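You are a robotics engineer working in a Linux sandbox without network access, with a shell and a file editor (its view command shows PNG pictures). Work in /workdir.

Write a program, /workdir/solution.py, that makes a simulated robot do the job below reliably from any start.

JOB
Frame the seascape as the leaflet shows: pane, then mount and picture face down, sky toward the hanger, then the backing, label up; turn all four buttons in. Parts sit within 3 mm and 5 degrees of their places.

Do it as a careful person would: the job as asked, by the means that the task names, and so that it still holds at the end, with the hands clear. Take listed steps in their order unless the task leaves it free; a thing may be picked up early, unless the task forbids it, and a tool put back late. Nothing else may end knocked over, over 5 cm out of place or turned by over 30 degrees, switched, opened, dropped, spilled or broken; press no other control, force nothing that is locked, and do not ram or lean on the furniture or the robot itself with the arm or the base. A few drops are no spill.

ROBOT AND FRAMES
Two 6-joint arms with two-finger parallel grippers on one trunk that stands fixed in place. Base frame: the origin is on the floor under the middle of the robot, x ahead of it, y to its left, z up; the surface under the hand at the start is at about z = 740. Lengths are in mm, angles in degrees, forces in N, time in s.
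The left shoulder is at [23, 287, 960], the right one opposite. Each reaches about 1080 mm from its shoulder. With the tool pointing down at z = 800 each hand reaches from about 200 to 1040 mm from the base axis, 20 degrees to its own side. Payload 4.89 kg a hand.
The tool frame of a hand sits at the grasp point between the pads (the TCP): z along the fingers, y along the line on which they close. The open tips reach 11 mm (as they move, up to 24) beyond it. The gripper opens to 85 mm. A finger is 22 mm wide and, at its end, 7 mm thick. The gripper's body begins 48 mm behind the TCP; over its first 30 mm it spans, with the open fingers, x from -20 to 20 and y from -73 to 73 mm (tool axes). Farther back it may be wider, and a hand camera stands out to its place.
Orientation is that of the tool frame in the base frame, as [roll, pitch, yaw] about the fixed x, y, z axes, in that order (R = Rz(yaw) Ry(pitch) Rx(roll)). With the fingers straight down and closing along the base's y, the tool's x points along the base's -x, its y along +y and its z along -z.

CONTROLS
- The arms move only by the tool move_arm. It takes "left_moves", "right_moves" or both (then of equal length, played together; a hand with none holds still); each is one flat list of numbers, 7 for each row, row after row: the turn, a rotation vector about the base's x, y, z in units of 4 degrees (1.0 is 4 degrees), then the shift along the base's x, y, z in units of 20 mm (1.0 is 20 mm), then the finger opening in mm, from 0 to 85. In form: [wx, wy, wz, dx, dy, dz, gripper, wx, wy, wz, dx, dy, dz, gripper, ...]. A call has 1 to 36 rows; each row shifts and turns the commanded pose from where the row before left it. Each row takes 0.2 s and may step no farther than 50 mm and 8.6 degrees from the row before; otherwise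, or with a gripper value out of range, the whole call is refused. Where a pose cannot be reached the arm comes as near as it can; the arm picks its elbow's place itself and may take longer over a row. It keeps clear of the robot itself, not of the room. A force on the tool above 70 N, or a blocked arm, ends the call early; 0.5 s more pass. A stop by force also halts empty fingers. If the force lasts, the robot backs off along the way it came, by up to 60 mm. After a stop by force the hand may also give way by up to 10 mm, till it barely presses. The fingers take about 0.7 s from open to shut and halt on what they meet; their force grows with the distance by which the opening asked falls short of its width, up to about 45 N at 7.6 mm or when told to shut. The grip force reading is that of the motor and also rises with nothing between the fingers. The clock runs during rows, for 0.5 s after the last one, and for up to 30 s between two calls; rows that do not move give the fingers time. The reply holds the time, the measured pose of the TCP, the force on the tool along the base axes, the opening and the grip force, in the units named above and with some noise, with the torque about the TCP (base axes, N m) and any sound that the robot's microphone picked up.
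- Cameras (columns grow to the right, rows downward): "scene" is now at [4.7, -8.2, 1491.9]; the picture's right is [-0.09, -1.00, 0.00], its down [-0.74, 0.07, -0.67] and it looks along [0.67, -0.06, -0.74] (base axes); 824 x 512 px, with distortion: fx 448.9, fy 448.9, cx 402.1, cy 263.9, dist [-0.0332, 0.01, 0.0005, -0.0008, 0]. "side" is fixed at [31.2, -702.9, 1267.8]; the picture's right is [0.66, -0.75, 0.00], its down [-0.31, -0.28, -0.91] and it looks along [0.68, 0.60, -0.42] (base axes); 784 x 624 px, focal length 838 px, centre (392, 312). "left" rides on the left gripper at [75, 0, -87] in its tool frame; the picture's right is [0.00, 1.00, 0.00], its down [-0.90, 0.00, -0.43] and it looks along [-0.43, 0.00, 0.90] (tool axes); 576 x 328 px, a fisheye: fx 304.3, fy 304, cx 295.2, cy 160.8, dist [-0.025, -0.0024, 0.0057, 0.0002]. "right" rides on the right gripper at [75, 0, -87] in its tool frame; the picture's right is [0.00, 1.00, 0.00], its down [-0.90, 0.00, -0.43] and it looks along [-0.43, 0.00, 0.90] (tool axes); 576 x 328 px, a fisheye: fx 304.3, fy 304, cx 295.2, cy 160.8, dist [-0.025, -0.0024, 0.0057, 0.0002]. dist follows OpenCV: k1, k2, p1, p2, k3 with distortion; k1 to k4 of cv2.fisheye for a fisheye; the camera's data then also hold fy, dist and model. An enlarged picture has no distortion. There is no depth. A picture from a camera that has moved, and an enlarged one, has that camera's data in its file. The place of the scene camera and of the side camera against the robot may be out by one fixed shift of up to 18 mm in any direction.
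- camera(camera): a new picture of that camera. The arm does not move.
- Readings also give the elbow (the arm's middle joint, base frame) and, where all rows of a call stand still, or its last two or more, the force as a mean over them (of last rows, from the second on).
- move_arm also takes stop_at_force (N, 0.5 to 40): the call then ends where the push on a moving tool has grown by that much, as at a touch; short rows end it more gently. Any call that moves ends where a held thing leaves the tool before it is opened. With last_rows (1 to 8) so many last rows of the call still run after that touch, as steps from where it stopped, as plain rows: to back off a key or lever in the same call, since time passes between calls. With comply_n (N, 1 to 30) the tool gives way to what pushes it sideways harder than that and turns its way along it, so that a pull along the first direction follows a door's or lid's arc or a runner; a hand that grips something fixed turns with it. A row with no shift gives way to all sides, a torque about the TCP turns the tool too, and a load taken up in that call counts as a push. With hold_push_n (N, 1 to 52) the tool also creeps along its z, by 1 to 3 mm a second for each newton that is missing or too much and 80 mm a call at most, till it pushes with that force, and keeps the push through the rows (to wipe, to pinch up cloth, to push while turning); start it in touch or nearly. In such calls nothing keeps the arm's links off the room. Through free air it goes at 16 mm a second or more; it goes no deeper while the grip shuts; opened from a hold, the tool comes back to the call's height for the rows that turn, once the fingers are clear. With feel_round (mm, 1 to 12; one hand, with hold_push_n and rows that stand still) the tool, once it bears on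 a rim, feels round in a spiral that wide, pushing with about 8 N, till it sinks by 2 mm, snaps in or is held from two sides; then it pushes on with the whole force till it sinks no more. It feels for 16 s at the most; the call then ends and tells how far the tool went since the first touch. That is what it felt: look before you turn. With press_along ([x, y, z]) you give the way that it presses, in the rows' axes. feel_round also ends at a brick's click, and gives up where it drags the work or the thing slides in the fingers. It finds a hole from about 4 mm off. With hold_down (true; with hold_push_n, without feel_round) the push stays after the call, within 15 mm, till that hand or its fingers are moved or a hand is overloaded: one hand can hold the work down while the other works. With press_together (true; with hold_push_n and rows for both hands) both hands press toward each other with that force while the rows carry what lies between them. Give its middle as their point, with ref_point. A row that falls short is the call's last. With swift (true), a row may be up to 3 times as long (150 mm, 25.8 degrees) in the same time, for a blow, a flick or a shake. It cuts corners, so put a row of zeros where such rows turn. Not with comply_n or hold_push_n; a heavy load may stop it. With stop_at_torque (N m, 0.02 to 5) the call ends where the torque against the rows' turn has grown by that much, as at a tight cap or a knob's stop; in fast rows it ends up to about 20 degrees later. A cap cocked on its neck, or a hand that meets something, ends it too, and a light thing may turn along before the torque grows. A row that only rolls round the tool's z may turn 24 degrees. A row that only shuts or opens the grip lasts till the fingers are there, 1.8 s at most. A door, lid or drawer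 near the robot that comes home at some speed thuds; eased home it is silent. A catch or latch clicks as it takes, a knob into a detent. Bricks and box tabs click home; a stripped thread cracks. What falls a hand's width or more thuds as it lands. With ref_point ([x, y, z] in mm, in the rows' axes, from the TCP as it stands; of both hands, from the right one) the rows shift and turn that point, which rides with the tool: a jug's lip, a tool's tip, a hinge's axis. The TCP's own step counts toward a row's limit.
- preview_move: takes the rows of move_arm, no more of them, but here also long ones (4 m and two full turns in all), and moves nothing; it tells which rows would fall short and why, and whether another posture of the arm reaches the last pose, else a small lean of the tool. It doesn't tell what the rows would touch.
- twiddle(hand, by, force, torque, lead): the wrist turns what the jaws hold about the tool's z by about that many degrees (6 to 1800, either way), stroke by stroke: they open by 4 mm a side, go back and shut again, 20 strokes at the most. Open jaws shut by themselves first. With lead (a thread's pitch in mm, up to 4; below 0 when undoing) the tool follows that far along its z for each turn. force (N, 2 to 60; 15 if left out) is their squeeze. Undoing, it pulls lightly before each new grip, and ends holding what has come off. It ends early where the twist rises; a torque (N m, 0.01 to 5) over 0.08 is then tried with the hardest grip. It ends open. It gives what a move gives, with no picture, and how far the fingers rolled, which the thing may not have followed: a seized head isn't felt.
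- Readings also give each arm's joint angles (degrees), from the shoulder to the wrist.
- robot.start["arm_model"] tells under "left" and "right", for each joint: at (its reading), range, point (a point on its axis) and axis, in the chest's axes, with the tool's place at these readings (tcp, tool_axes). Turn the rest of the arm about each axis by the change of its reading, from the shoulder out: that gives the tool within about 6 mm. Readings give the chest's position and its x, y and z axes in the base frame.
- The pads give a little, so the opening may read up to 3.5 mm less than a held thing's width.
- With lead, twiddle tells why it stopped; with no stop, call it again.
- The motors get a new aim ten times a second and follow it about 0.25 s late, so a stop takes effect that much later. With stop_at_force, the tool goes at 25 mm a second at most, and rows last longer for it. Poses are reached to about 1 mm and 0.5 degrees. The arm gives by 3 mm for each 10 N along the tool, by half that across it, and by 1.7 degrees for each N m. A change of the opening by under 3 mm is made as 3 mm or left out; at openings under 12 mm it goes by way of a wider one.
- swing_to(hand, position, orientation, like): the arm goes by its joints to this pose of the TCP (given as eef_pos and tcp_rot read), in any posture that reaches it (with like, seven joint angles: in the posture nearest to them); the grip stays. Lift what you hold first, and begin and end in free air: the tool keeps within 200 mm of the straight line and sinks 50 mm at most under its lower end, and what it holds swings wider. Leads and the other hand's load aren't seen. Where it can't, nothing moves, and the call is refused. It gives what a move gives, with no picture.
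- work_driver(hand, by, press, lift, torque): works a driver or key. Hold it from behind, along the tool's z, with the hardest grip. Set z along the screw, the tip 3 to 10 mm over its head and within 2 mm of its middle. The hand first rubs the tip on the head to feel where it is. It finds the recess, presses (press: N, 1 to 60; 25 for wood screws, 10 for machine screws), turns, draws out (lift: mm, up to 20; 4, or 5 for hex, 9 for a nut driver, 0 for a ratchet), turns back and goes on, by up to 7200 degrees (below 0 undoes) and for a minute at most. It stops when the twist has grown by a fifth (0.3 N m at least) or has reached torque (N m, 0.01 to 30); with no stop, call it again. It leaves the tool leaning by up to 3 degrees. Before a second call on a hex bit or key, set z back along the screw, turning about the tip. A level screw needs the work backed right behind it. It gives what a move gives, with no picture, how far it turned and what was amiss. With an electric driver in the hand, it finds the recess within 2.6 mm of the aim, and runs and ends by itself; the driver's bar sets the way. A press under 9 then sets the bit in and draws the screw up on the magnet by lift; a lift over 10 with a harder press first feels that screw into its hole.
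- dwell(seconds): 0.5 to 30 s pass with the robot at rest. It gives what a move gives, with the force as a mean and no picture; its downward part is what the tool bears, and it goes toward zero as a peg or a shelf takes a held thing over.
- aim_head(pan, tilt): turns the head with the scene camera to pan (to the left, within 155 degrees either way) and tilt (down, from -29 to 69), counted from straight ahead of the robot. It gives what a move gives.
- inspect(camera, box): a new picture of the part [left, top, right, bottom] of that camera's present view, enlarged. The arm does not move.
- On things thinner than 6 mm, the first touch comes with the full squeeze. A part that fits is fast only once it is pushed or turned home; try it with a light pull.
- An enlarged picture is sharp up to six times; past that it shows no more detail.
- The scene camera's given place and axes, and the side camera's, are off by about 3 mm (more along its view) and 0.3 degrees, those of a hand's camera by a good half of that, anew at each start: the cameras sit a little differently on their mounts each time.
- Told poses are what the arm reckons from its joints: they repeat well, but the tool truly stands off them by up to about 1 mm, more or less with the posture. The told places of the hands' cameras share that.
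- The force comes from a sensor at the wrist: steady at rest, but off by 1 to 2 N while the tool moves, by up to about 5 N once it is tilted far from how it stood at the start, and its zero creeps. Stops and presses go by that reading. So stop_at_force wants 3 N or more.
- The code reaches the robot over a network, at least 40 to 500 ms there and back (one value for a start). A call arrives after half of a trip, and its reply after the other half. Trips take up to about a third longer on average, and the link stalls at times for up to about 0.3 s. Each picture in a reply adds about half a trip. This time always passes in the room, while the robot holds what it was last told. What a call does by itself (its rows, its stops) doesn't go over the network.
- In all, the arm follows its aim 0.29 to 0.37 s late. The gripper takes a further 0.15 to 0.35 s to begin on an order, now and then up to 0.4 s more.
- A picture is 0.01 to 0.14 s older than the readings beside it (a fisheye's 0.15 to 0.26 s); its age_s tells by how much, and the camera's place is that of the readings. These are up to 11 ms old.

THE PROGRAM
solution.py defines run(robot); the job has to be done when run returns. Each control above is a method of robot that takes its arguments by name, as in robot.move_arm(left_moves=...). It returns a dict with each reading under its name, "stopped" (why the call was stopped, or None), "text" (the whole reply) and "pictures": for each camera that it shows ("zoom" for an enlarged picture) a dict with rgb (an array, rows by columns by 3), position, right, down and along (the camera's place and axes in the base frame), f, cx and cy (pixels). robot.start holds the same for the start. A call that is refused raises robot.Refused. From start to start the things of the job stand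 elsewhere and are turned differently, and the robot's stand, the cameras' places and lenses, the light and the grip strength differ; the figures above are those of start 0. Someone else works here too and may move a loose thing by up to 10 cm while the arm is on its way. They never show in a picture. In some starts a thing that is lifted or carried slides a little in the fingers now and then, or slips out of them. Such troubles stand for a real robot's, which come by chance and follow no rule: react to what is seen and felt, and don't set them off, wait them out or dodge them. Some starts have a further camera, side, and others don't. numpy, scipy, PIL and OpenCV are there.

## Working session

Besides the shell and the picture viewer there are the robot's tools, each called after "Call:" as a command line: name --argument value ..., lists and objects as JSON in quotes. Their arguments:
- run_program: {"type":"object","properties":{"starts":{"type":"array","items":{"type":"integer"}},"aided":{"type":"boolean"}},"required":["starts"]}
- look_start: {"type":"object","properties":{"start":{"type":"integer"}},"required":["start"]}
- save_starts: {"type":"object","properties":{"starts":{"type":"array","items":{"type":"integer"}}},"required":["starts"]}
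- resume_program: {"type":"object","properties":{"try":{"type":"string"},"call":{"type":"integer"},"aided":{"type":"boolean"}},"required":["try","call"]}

Start 0 reads:
time: 0.0
left_eef_pos: [618.1, 124.2, 1017.1]
left_tcp_rot: [-179.9, 0.1, -180.0]
left_force: [0.0, 0.0, 0.0]
left_moment: [0.0, 0.0, 0.0]
left_finger_gap: 85.2
left_finger_force: 0.0
left_joint angles: [15.6, 19.0, 0.0, 86.2, 105.3, 90.0, 15.6]
left_elbow: [191.0, 376.2, 1361.9]
right_eef_pos: [638.7, -344.9, 1033.9]
right_tcp_rot: [-180.0, 0.0, 180.0]
right_force: [0.0, 0.0, 0.0]
right_moment: [0.0, 0.0, 0.0]
right_finger_gap: 85.2
right_finger_force: 0.1
right_joint angles: [-5.9, 12.1, 0.0, 92.6, 104.7, 90.0, -5.9]
right_elbow: [149.0, -421.9, 1376.1]
chest position: [0.1, -0.0, 960.0]
chest axes: [[1.0, -0.0002, 0.0], [0.0002, 1.0, 0.0], [0.0, 0.0, 1.0]]
head pan, tilt: [-5.2, 47.7]
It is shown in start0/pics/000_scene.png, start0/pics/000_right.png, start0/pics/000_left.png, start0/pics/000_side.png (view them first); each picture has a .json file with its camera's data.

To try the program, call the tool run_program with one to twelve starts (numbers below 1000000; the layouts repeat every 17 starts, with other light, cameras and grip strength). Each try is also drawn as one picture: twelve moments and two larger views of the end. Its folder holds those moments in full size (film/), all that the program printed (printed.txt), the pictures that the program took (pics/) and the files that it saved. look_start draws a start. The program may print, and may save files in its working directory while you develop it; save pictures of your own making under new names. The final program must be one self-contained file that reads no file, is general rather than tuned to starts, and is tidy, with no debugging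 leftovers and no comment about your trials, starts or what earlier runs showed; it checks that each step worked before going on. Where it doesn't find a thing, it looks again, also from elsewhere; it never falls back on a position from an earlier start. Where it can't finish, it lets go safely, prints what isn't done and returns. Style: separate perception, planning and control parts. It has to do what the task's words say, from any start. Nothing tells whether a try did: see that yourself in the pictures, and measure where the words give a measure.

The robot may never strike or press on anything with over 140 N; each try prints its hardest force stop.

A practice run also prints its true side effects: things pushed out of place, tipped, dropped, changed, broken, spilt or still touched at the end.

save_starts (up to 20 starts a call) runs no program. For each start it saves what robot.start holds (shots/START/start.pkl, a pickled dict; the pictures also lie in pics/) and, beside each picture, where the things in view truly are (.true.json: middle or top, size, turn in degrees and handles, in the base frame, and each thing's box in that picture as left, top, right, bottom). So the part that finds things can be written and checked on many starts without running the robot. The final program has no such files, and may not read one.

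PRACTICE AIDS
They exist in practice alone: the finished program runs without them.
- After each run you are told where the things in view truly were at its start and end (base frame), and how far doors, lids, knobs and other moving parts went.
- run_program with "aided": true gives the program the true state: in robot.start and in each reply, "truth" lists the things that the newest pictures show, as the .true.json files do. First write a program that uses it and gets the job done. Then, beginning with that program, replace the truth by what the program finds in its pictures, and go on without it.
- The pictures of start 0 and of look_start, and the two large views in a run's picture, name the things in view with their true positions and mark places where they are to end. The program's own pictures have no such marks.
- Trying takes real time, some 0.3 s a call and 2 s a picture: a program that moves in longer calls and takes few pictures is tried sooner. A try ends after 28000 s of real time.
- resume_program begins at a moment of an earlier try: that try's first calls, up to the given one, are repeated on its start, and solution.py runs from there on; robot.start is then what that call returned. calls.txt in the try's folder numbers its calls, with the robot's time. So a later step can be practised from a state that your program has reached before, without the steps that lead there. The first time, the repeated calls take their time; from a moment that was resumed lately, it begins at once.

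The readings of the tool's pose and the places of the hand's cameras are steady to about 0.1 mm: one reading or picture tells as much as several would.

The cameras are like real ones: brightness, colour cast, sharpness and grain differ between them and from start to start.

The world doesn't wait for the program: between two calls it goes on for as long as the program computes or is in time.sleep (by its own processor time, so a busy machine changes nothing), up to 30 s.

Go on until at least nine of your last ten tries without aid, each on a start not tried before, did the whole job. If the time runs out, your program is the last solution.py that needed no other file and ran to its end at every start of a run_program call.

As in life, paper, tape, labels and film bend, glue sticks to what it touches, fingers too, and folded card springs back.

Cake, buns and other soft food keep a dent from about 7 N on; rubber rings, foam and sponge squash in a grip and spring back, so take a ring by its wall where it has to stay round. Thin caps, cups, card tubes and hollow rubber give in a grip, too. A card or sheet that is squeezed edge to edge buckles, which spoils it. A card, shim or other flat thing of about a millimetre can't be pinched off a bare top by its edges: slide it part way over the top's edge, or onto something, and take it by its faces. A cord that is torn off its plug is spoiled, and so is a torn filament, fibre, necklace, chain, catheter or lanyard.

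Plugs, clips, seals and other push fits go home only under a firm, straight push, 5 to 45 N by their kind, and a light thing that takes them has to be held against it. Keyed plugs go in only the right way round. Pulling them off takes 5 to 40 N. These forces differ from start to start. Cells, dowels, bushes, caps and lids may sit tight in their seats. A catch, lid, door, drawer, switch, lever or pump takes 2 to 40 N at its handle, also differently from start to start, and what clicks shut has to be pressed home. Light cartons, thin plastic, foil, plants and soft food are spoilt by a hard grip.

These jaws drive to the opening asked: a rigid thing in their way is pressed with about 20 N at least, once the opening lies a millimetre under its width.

```bash
cd /workdir; ls -laR . | head -50; cat start0/pics/*.json; nproc; python3 -c "import cv2, scipy, numpy; print(cv2.__version__, scipy.__version__, numpy.__version__)"
```

```text
.:
total 16
drwxr-xr-x  4 agent agent 4096 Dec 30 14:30 .
drwxr-xr-x 22 root  root  4096 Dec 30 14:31 ..
drwxr-xr-x  2 agent agent 4096 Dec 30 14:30 pics
drwxr-xr-x  3 agent agent 4096 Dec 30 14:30 start0

./pics:
total 8
drwxr-xr-x 2 agent agent 4096 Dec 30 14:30 .
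drwxr-xr-x 4 agent agent 4096 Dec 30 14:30 ..

./start0:
total 12
drwxr-xr-x 3 agent agent 4096 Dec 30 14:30 .
drwxr-xr-x 4 agent agent 4096 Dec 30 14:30 ..
drwxr-xr-x 2 agent agent 4096 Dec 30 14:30 pics

./start0/pics:
total 1876
drwxr-xr-x 2 agent agent   4096 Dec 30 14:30 .
drwxr-xr-x 3 agent agent   4096 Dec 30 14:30 ..
-rw-r--r-- 1 agent agent    268 Jan  1  1970 000_left.json
-rw-r--r-- 1 agent agent 298776 Jan  1  1970 000_left.png
-rw-r--r-- 1 agent agent    269 Jan  1  1970 000_right.json
-rw-r--r-- 1 agent agent 298577 Jan  1  1970 000_right.png
-rw-r--r-- 1 agent agent    268 Jan  1  1970 000_scene.json
-rw-r--r-- 1 agent agent 525214 Jan  1  1970 000_scene.png
-rw-r--r-- 1 agent agent    196 Jan  1  1970 000_side.json
-rw-r--r-- 1 agent agent 768078 Jan  1  1970 000_side.png
{"position": [543.0, 124.0, 1104.6], "right": [0.0003, 1.0, -0.0016], "down": [0.9019, 0.0004, 0.432], "along": [0.432, -0.0016, -0.9019], "f": 304.3, "cx": 295.2, "cy": 160.8, "fy": 304.0, "dist": [-0.025, -0.0024, 0.0057, 0.0002], "model": "fisheye", "age_s": 0.179}{"position": [563.4, -345.0, 1121.4], "right": [-0.0002, 1.0, -0.0002], "down": [0.9023, 0.0003, 0.4312], "along": [0.4312, -0.0, -0.9023], "f": 304.3, "cx": 295.2, "cy": 160.8, "fy": 304.0, "dist": [-0.025, -0.0024, 0.0057, 0.0002], "model": "fisheye", "age_s": 0.217}{"position": [4.7, -8.2, 1491.9], "right": [-0.0902, -0.9959, 0.0], "down": [-0.737, 0.0668, -0.6726], "along": [0.6698, -0.0607, -0.74], "f": 448.9, "cx": 402.1, "cy": 263.9, "fy": 448.9, "dist": [-0.0332, 0.01, 0.0005, -0.0008, 0], "model": "radial", "age_s": 0.026}{"position": [31.2, -702.9, 1267.8], "right": [0.6619, -0.7496, 0.0], "down": [-0.3134, -0.2768, -0.9084], "along": [0.6809, 0.6013, -0.4181], "f": 837.9, "cx": 392.0, "cy": 312.0, "age_s": 0.085}2
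4.12.0 1.16.1 2.3.5
```

View /workdir/start0/pics/000_scene.png

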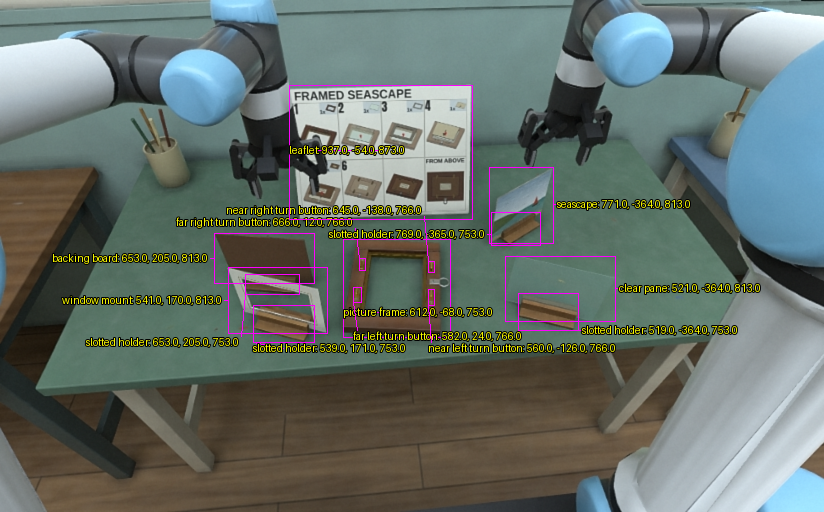

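View /workdir/start0/pics/000_right.png

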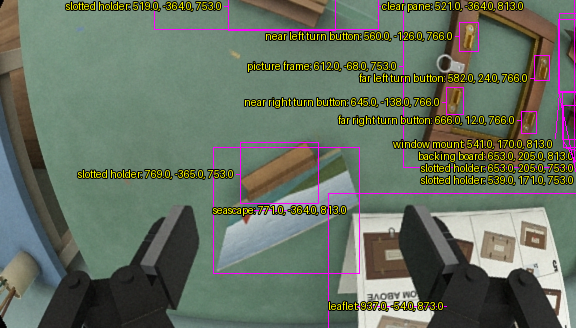

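View /workdir/start0/pics/000_left.png

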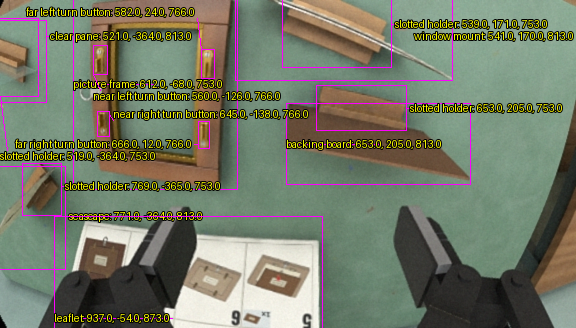

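View /workdir/start0/pics/000_side.png

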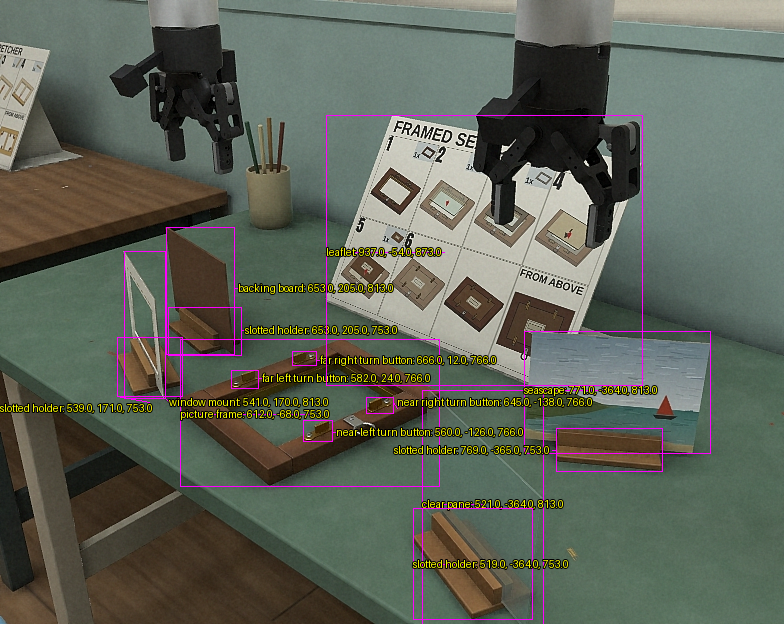

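Call:
save_starts --starts '[0,1,2,3,4,5,6,7,8,9,10,11,12,13,14,15,16]'

```text
shots/0: start.pkl, pics/000_scene.true.json, pics/000_right.true.json, pics/000_left.true.json, pics/000_side.true.json
shots/1: start.pkl, pics/000_scene.true.json, pics/000_right.true.json, pics/000_left.true.json, pics/000_side.true.json
shots/2: start.pkl, pics/000_scene.true.json, pics/000_right.true.json, pics/000_left.true.json, pics/000_side.true.json
shots/3: start.pkl, pics/000_scene.true.json, pics/000_right.true.json, pics/000_left.true.json, pics/000_side.true.json
shots/4: start.pkl, pics/000_scene.true.json, pics/000_right.true.json, pics/000_left.true.json, pics/000_side.true.json
shots/5: start.pkl, pics/000_scene.true.json, pics/000_right.true.json, pics/000_left.true.json, pics/000_side.true.json
shots/6: start.pkl, pics/000_scene.true.json, pics/000_right.true.json, pics/000_left.true.json, pics/000_side.true.json
shots/7: start.pkl, pics/000_scene.true.json, pics/000_right.true.json, pics/000_left.true.json, pics/000_side.true.json
shots/8: start.pkl, pics/000_scene.true.json, pics/000_right.true.json, pics/000_left.true.json, pics/000_side.true.json
shots/9: start.pkl, pics/000_scene.true.json, pics/000_right.true.json, pics/000_left.true.json, pics/000_side.true.json
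shots/10: start.pkl, pics/000_scene.true.json, pics/000_right.true.json, pics/000_left.true.json, pics/000_side.true.json
shots/11: start.pkl, pics/000_scene.true.json, pics/000_right.true.json, pics/000_left.true.json, pics/000_side.true.json
shots/12: start.pkl, pics/000_scene.true.json, pics/000_right.true.json, pics/000_left.true.json, pics/000_side.true.json
shots/13: start.pkl, pics/000_scene.true.json, pics/000_right.true.json, pics/000_left.true.json, pics/000_side.true.json
shots/14: start.pkl, pics/000_scene.true.json, pics/000_right.true.json, pics/000_left.true.json, pics/000_side.true.json
shots/15: start.pkl, pics/000_scene.true.json, pics/000_right.true.json, pics/000_left.true.json, pics/000_side.true.json
shots/16: start.pkl, pics/000_scene.true.json, pics/000_right.true.json, pics/000_left.true.json, pics/000_side.true.json
```

```bash
cd /workdir; ls shots/0 shots/0/pics; cat shots/0/pics/000_scene.true.json; python3 -c "
import pickle
d=pickle.load(open('shots/0/start.pkl','rb'))
for k,v in d.items():
    if k=='pictures':
        for c,p in v.items(): print(c,{a:(b if a!='rgb' else b.shape) for a,b in p.items()})
    else: print(k,repr(v))
"
```

```text
shots/0:
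pics
start.pkl

shots/0/pics:
000_left.json
000_left.png
000_left.true.json
000_right.json
000_right.png
000_right.true.json
000_scene.json
000_scene.png
000_scene.true.json
000_side.json
000_side.png
000_side.true.json
{"time_s": 0.0, "things": [{"name": "picture frame", "centre": [612.0, -68.0, 753.0], "size": [242.0, 213.0, 26.0], "yaw": -8.0, "tilt": 0, "foot_top_z": [740.0, 766.0], "box": [343, 239, 450, 337]}, {"name": "clear pane", "centre": [521.0, -364.0, 813.0], "size": [180.0, 130.0, 2.0], "yaw": -113.0, "tilt": 92, "foot_top_z": [748.0, 878.0], "box": [505, 256, 615, 321]}, {"name": "window mount", "centre": [541.0, 170.0, 813.0], "size": [180.0, 130.0, 2.0], "yaw": -111.0, "tilt": 92, "foot_top_z": [748.0, 878.0], "box": [228, 267, 327, 333]}, {"name": "seascape", "centre": [771.0, -364.0, 813.0], "size": [180.0, 130.0, 2.0], "yaw": -58.0, "tilt": 92, "foot_top_z": [748.0, 878.0], "box": [489, 167, 553, 243]}, {"name": "backing board", "centre": [653.0, 205.0, 813.0], "size": [180.0, 130.0, 3.0], "yaw": -101.0, "tilt": 90, "foot_top_z": [748.0, 878.0], "box": [214, 233, 314, 283]}, {"name": "far left turn button", "centre": [582.0, 24.0, 766.0], "handles": [[588.0, 23.0, 770.0]], "moves": "turns", "axis": [0.0, 0.0, -1.0], "pivot": [570.0, 26.0, 762.0], "now": 0.0, "shut_open": [0.0, 90.0], "box": [353, 287, 361, 302]}, {"name": "far right turn button", "centre": [666.0, 12.0, 766.0], "handles": [[661.0, 13.0, 770.0]], "moves": "turns", "axis": [0.0, 0.0, 1.0], "pivot": [679.0, 10.0, 762.0], "now": 0.0, "shut_open": [0.0, 90.0], "box": [359, 258, 365, 270]}, {"name": "slotted holder", "centre": [653.0, 205.0, 753.0], "size": [110.0, 60.0, 26.0], "yaw": -101.0, "tilt": 0, "foot_top_z": [740.0, 766.0], "box": [245, 274, 299, 294]}, {"name": "slotted holder", "centre":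 [539.0, 171.0, 753.0], "size": [110.0, 60.0, 26.0], "yaw": -111.0, "tilt": 0, "foot_top_z": [740.0, 766.0], "box": [253, 305, 314, 342]}, {"name": "slotted holder", "centre": [519.0, -364.0, 753.0], "size": [110.0, 60.0, 26.0], "yaw": -113.0, "tilt": 0, "foot_top_z": [740.0, 766.0], "box": [518, 293, 578, 330]}, {"name": "slotted holder", "centre": [769.0, -365.0, 753.0], "size": [110.0, 60.0, 26.0], "yaw": -58.0, "tilt": 0, "foot_top_z": [740.0, 766.0], "box": [491, 212, 540, 245]}, {"name": "near right turn button", "centre": [645.0, -138.0, 766.0], "handles": [[639.0, -138.0, 770.0]], "moves": "turns", "axis": [0.0, 0.0, -1.0], "pivot": [657.0, -140.0, 762.0], "now": 0.0, "shut_open": [0.0, 90.0], "box": [428, 261, 434, 272]}, {"name": "near left turn button", "centre": [560.0, -126.0, 766.0], "handles": [[566.0, -127.0, 770.0]], "moves": "turns", "axis": [0.0, 0.0, 1.0], "pivot": [548.0, -125.0, 762.0], "now": 0.0, "shut_open": [0.0, 90.0], "box": [428, 289, 434, 305]}, {"name": "leaflet", "centre": [937.0, -54.0, 873.0], "size": [420.0, 193.0, 265.0], "yaw": -92.0, "tilt": 0, "foot_top_z": [740.0, 1005.0], "box": [289, 85, 472, 219]}]}stopped None
text 'time: 0.0\nleft_eef_pos: [618.1, 124.2, 1017.1]\nleft_tcp_rot: [-179.9, 0.1, -180.0]\nleft_force: [0.0, 0.0, 0.0]\nleft_moment: [0.0, 0.0, 0.0]\nleft_finger_gap: 85.2\nleft_finger_force: 0.0\nleft_joint angles: [15.6, 19.0, 0.0, 86.2, 105.3, 90.0, 15.6]\nleft_elbow: [191.0, 376.2, 1361.9]\nright_eef_pos: [638.7, -344.9, 1033.9]\nright_tcp_rot: [-180.0, 0.0, 180.0]\nright_force: [0.0, 0.0, 0.0]\nright_moment: [0.0, 0.0, 0.0]\nright_finger_gap: 85.2\nright_finger_force: 0.1\nright_joint angles: [-5.9, 12.1, 0.0, 92.6, 104.7, 90.0, -5.9]\nright_elbow: [149.0, -421.9, 1376.1]\nchest position: [0.1, -0.0, 960.0]\nchest axes: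 [[1.0, -0.0002, 0.0], [0.0002, 1.0, 0.0], [0.0, 0.0, 1.0]]\nhead pan, tilt: [-5.2, 47.7]'
time 0.0
left_eef_pos [618.1, 124.2, 1017.1]
left_tcp_rot [-179.9, 0.1, -180.0]
left_force [0.0, 0.0, 0.0]
left_moment [0.0, 0.0, 0.0]
left_finger_gap 85.2
left_finger_force 0.0
left_joint angles [15.6, 19.0, 0.0, 86.2, 105.3, 90.0, 15.6]
left_elbow [191.0, 376.2, 1361.9]
right_eef_pos [638.7, -344.9, 1033.9]
right_tcp_rot [-180.0, 0.0, 180.0]
right_force [0.0, 0.0, 0.0]
right_moment [0.0, 0.0, 0.0]
right_finger_gap 85.2
right_finger_force 0.1
right_joint angles [-5.9, 12.1, 0.0, 92.6, 104.7, 90.0, -5.9]
right_elbow [149.0, -421.9, 1376.1]
chest position [0.1, -0.0, 960.0]
chest axes [[1.0, -0.0002, 0.0], [0.0002, 1.0, 0.0], [0.0, 0.0, 1.0]]
head pan, tilt [-5.2, 47.7]
scene {'position': array([   4.7,   -8.2, 1491.9]), 'right': array([-0.0902, -0.9959,  0.    ]), 'down': array([-0.737 ,  0.0668, -0.6726]), 'along': array([ 0.6698, -0.0607, -0.74  ]), 'f': 448.9, 'cx': 402.1, 'cy': 263.9, 'fy': 448.9, 'dist': array([-0.0332,  0.01  ,  0.0005, -0.0008,  0.    ]), 'model': 'radial', 'age_s': 0.026, 'rgb': (512, 824, 3)}
right {'position': array([ 563.4, -345. , 1121.4]), 'right': array([-2.e-04,  1.e+00, -2.e-04]), 'down': array([9.023e-01, 3.000e-04, 4.312e-01]), 'along': array([ 0.4312, -0.    , -0.9023]), 'f': 304.3, 'cx': 295.2, 'cy': 160.8, 'fy': 304.0, 'dist': array([-0.025 , -0.0024,  0.0057,  0.0002]), 'model': 'fisheye', 'age_s': 0.217, 'rgb': (328, 576, 3)}
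left {'position': array([ 543. ,  124. , 1104.6]), 'right': array([ 3.0e-04,  1.0e+00, -1.6e-03]), 'down': array([9.019e-01, 4.000e-04, 4.320e-01]), 'along': array([ 0.432 , -0.0016, -0.9019]), 'f': 304.3, 'cx': 295.2, 'cy': 160.8, 'fy': 304.0, 'dist': array([-0.025 , -0.0024,  0.0057,  0.0002]), 'model': 'fisheye', 'age_s': 0.179, 'rgb': (328, 576, 3)}
side {'position': array([  31.2, -702.9, 1267.8]), 'right': array([ 0.6619, -0.7496,  0.    ]), 'down': array([-0.3134, -0.2768, -0.9084]), 'along': array([ 0.6809,  0.6013, -0.4181]), 'f': 837.9, 'cx': 392.0, 'cy': 312.0, 'age_s': 0.085, 'rgb': (624, 784, 3)}
arm_model {'left': {'at': [15.64, 19.0, 0.0, 86.18, 105.26, 89.96, 15.63], 'range': [[-170.0, 170.0], [-95.0, 112.0], [0.0, 0.0], [2.0, 164.0], [-66.0, 273.0], [-170.0, 170.0], [-175.0, 175.0]], 'point': [[60.0, 420.0, 0.0], [22.8, 287.1, 0.0], [22.8, 287.1, 0.0], [191.4, 375.9, 401.8], [555.7, 273.9, 299.2], [521.4, 151.6, 299.2], [617.8, 124.6, 199.3]], 'axis': [[0.0, 0.0, -1.0], [0.2696, 0.963, 0.0], [0.0, 0.0, 0.0], [0.2696, 0.963, 0.0], [-0.2696, -0.963, 0.0], [0.963, -0.2696, 0.0013], [-0.0011, 0.001, 1.0]], 'slides': [False, False, False, False, False, False, False], 'tcp': [618.0, 124.4, 57.3], 'tool_axes': [[-1.0, 0.0002, -0.0011], [0.0002, 1.0, -0.001], [0.0011, -0.001, -1.0]]}, 'right': {'at': [-5.88, 12.1, 0.0, 92.63, 104.73, 89.99, -5.9], 'range': [[-170.0, 170.0], [-95.0, 112.0], [0.0, 0.0], [2.0, 164.0], [-66.0, 273.0], [-170.0, 170.0], [-175.0, 175.0]], 'point': [[60.0, -420.0, 0.0], [74.1, -282.7, 0.0], [74.1, -282.7, 0.0], [149.4, -422.2, 415.6], [526.5, -461.0, 315.9], [539.5, -334.7, 315.9], [639.0, -344.9, 215.9]], 'axis': [[0.0, 0.0, 1.0], [0.1025, 0.9947, 0.0], [0.0, 0.0, 0.0], [0.1025, 0.9947, 0.0], [-0.1025, -0.9947, 0.0], [-0.9947, 0.1025,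 0.0], [0.0001, 0.0002, -1.0]], 'slides': [False, False, False, False, False, False, False], 'tcp': [639.0, -344.9, 73.9], 'tool_axes': [[-1.0, -0.0004, -0.0001], [-0.0004, 1.0, 0.0002], [0.0001, 0.0002, -1.0]]}}
```

```bash
cd /workdir; mkdir -p tmp; python3 -c "
from PIL import Image
import numpy as np
for g in range(3):
    W=Image.new('RGB',(824*2,512*3))
    for i in range(6):
        s=g*6+i
        if s>16: break
        W.paste(Image.open(f'shots/{s}/pics/000_scene.png'),((i%2)*824,(i//2)*512))
    W.save(f'tmp/sheet{g}.png')
"
```

```text
(no output)
```

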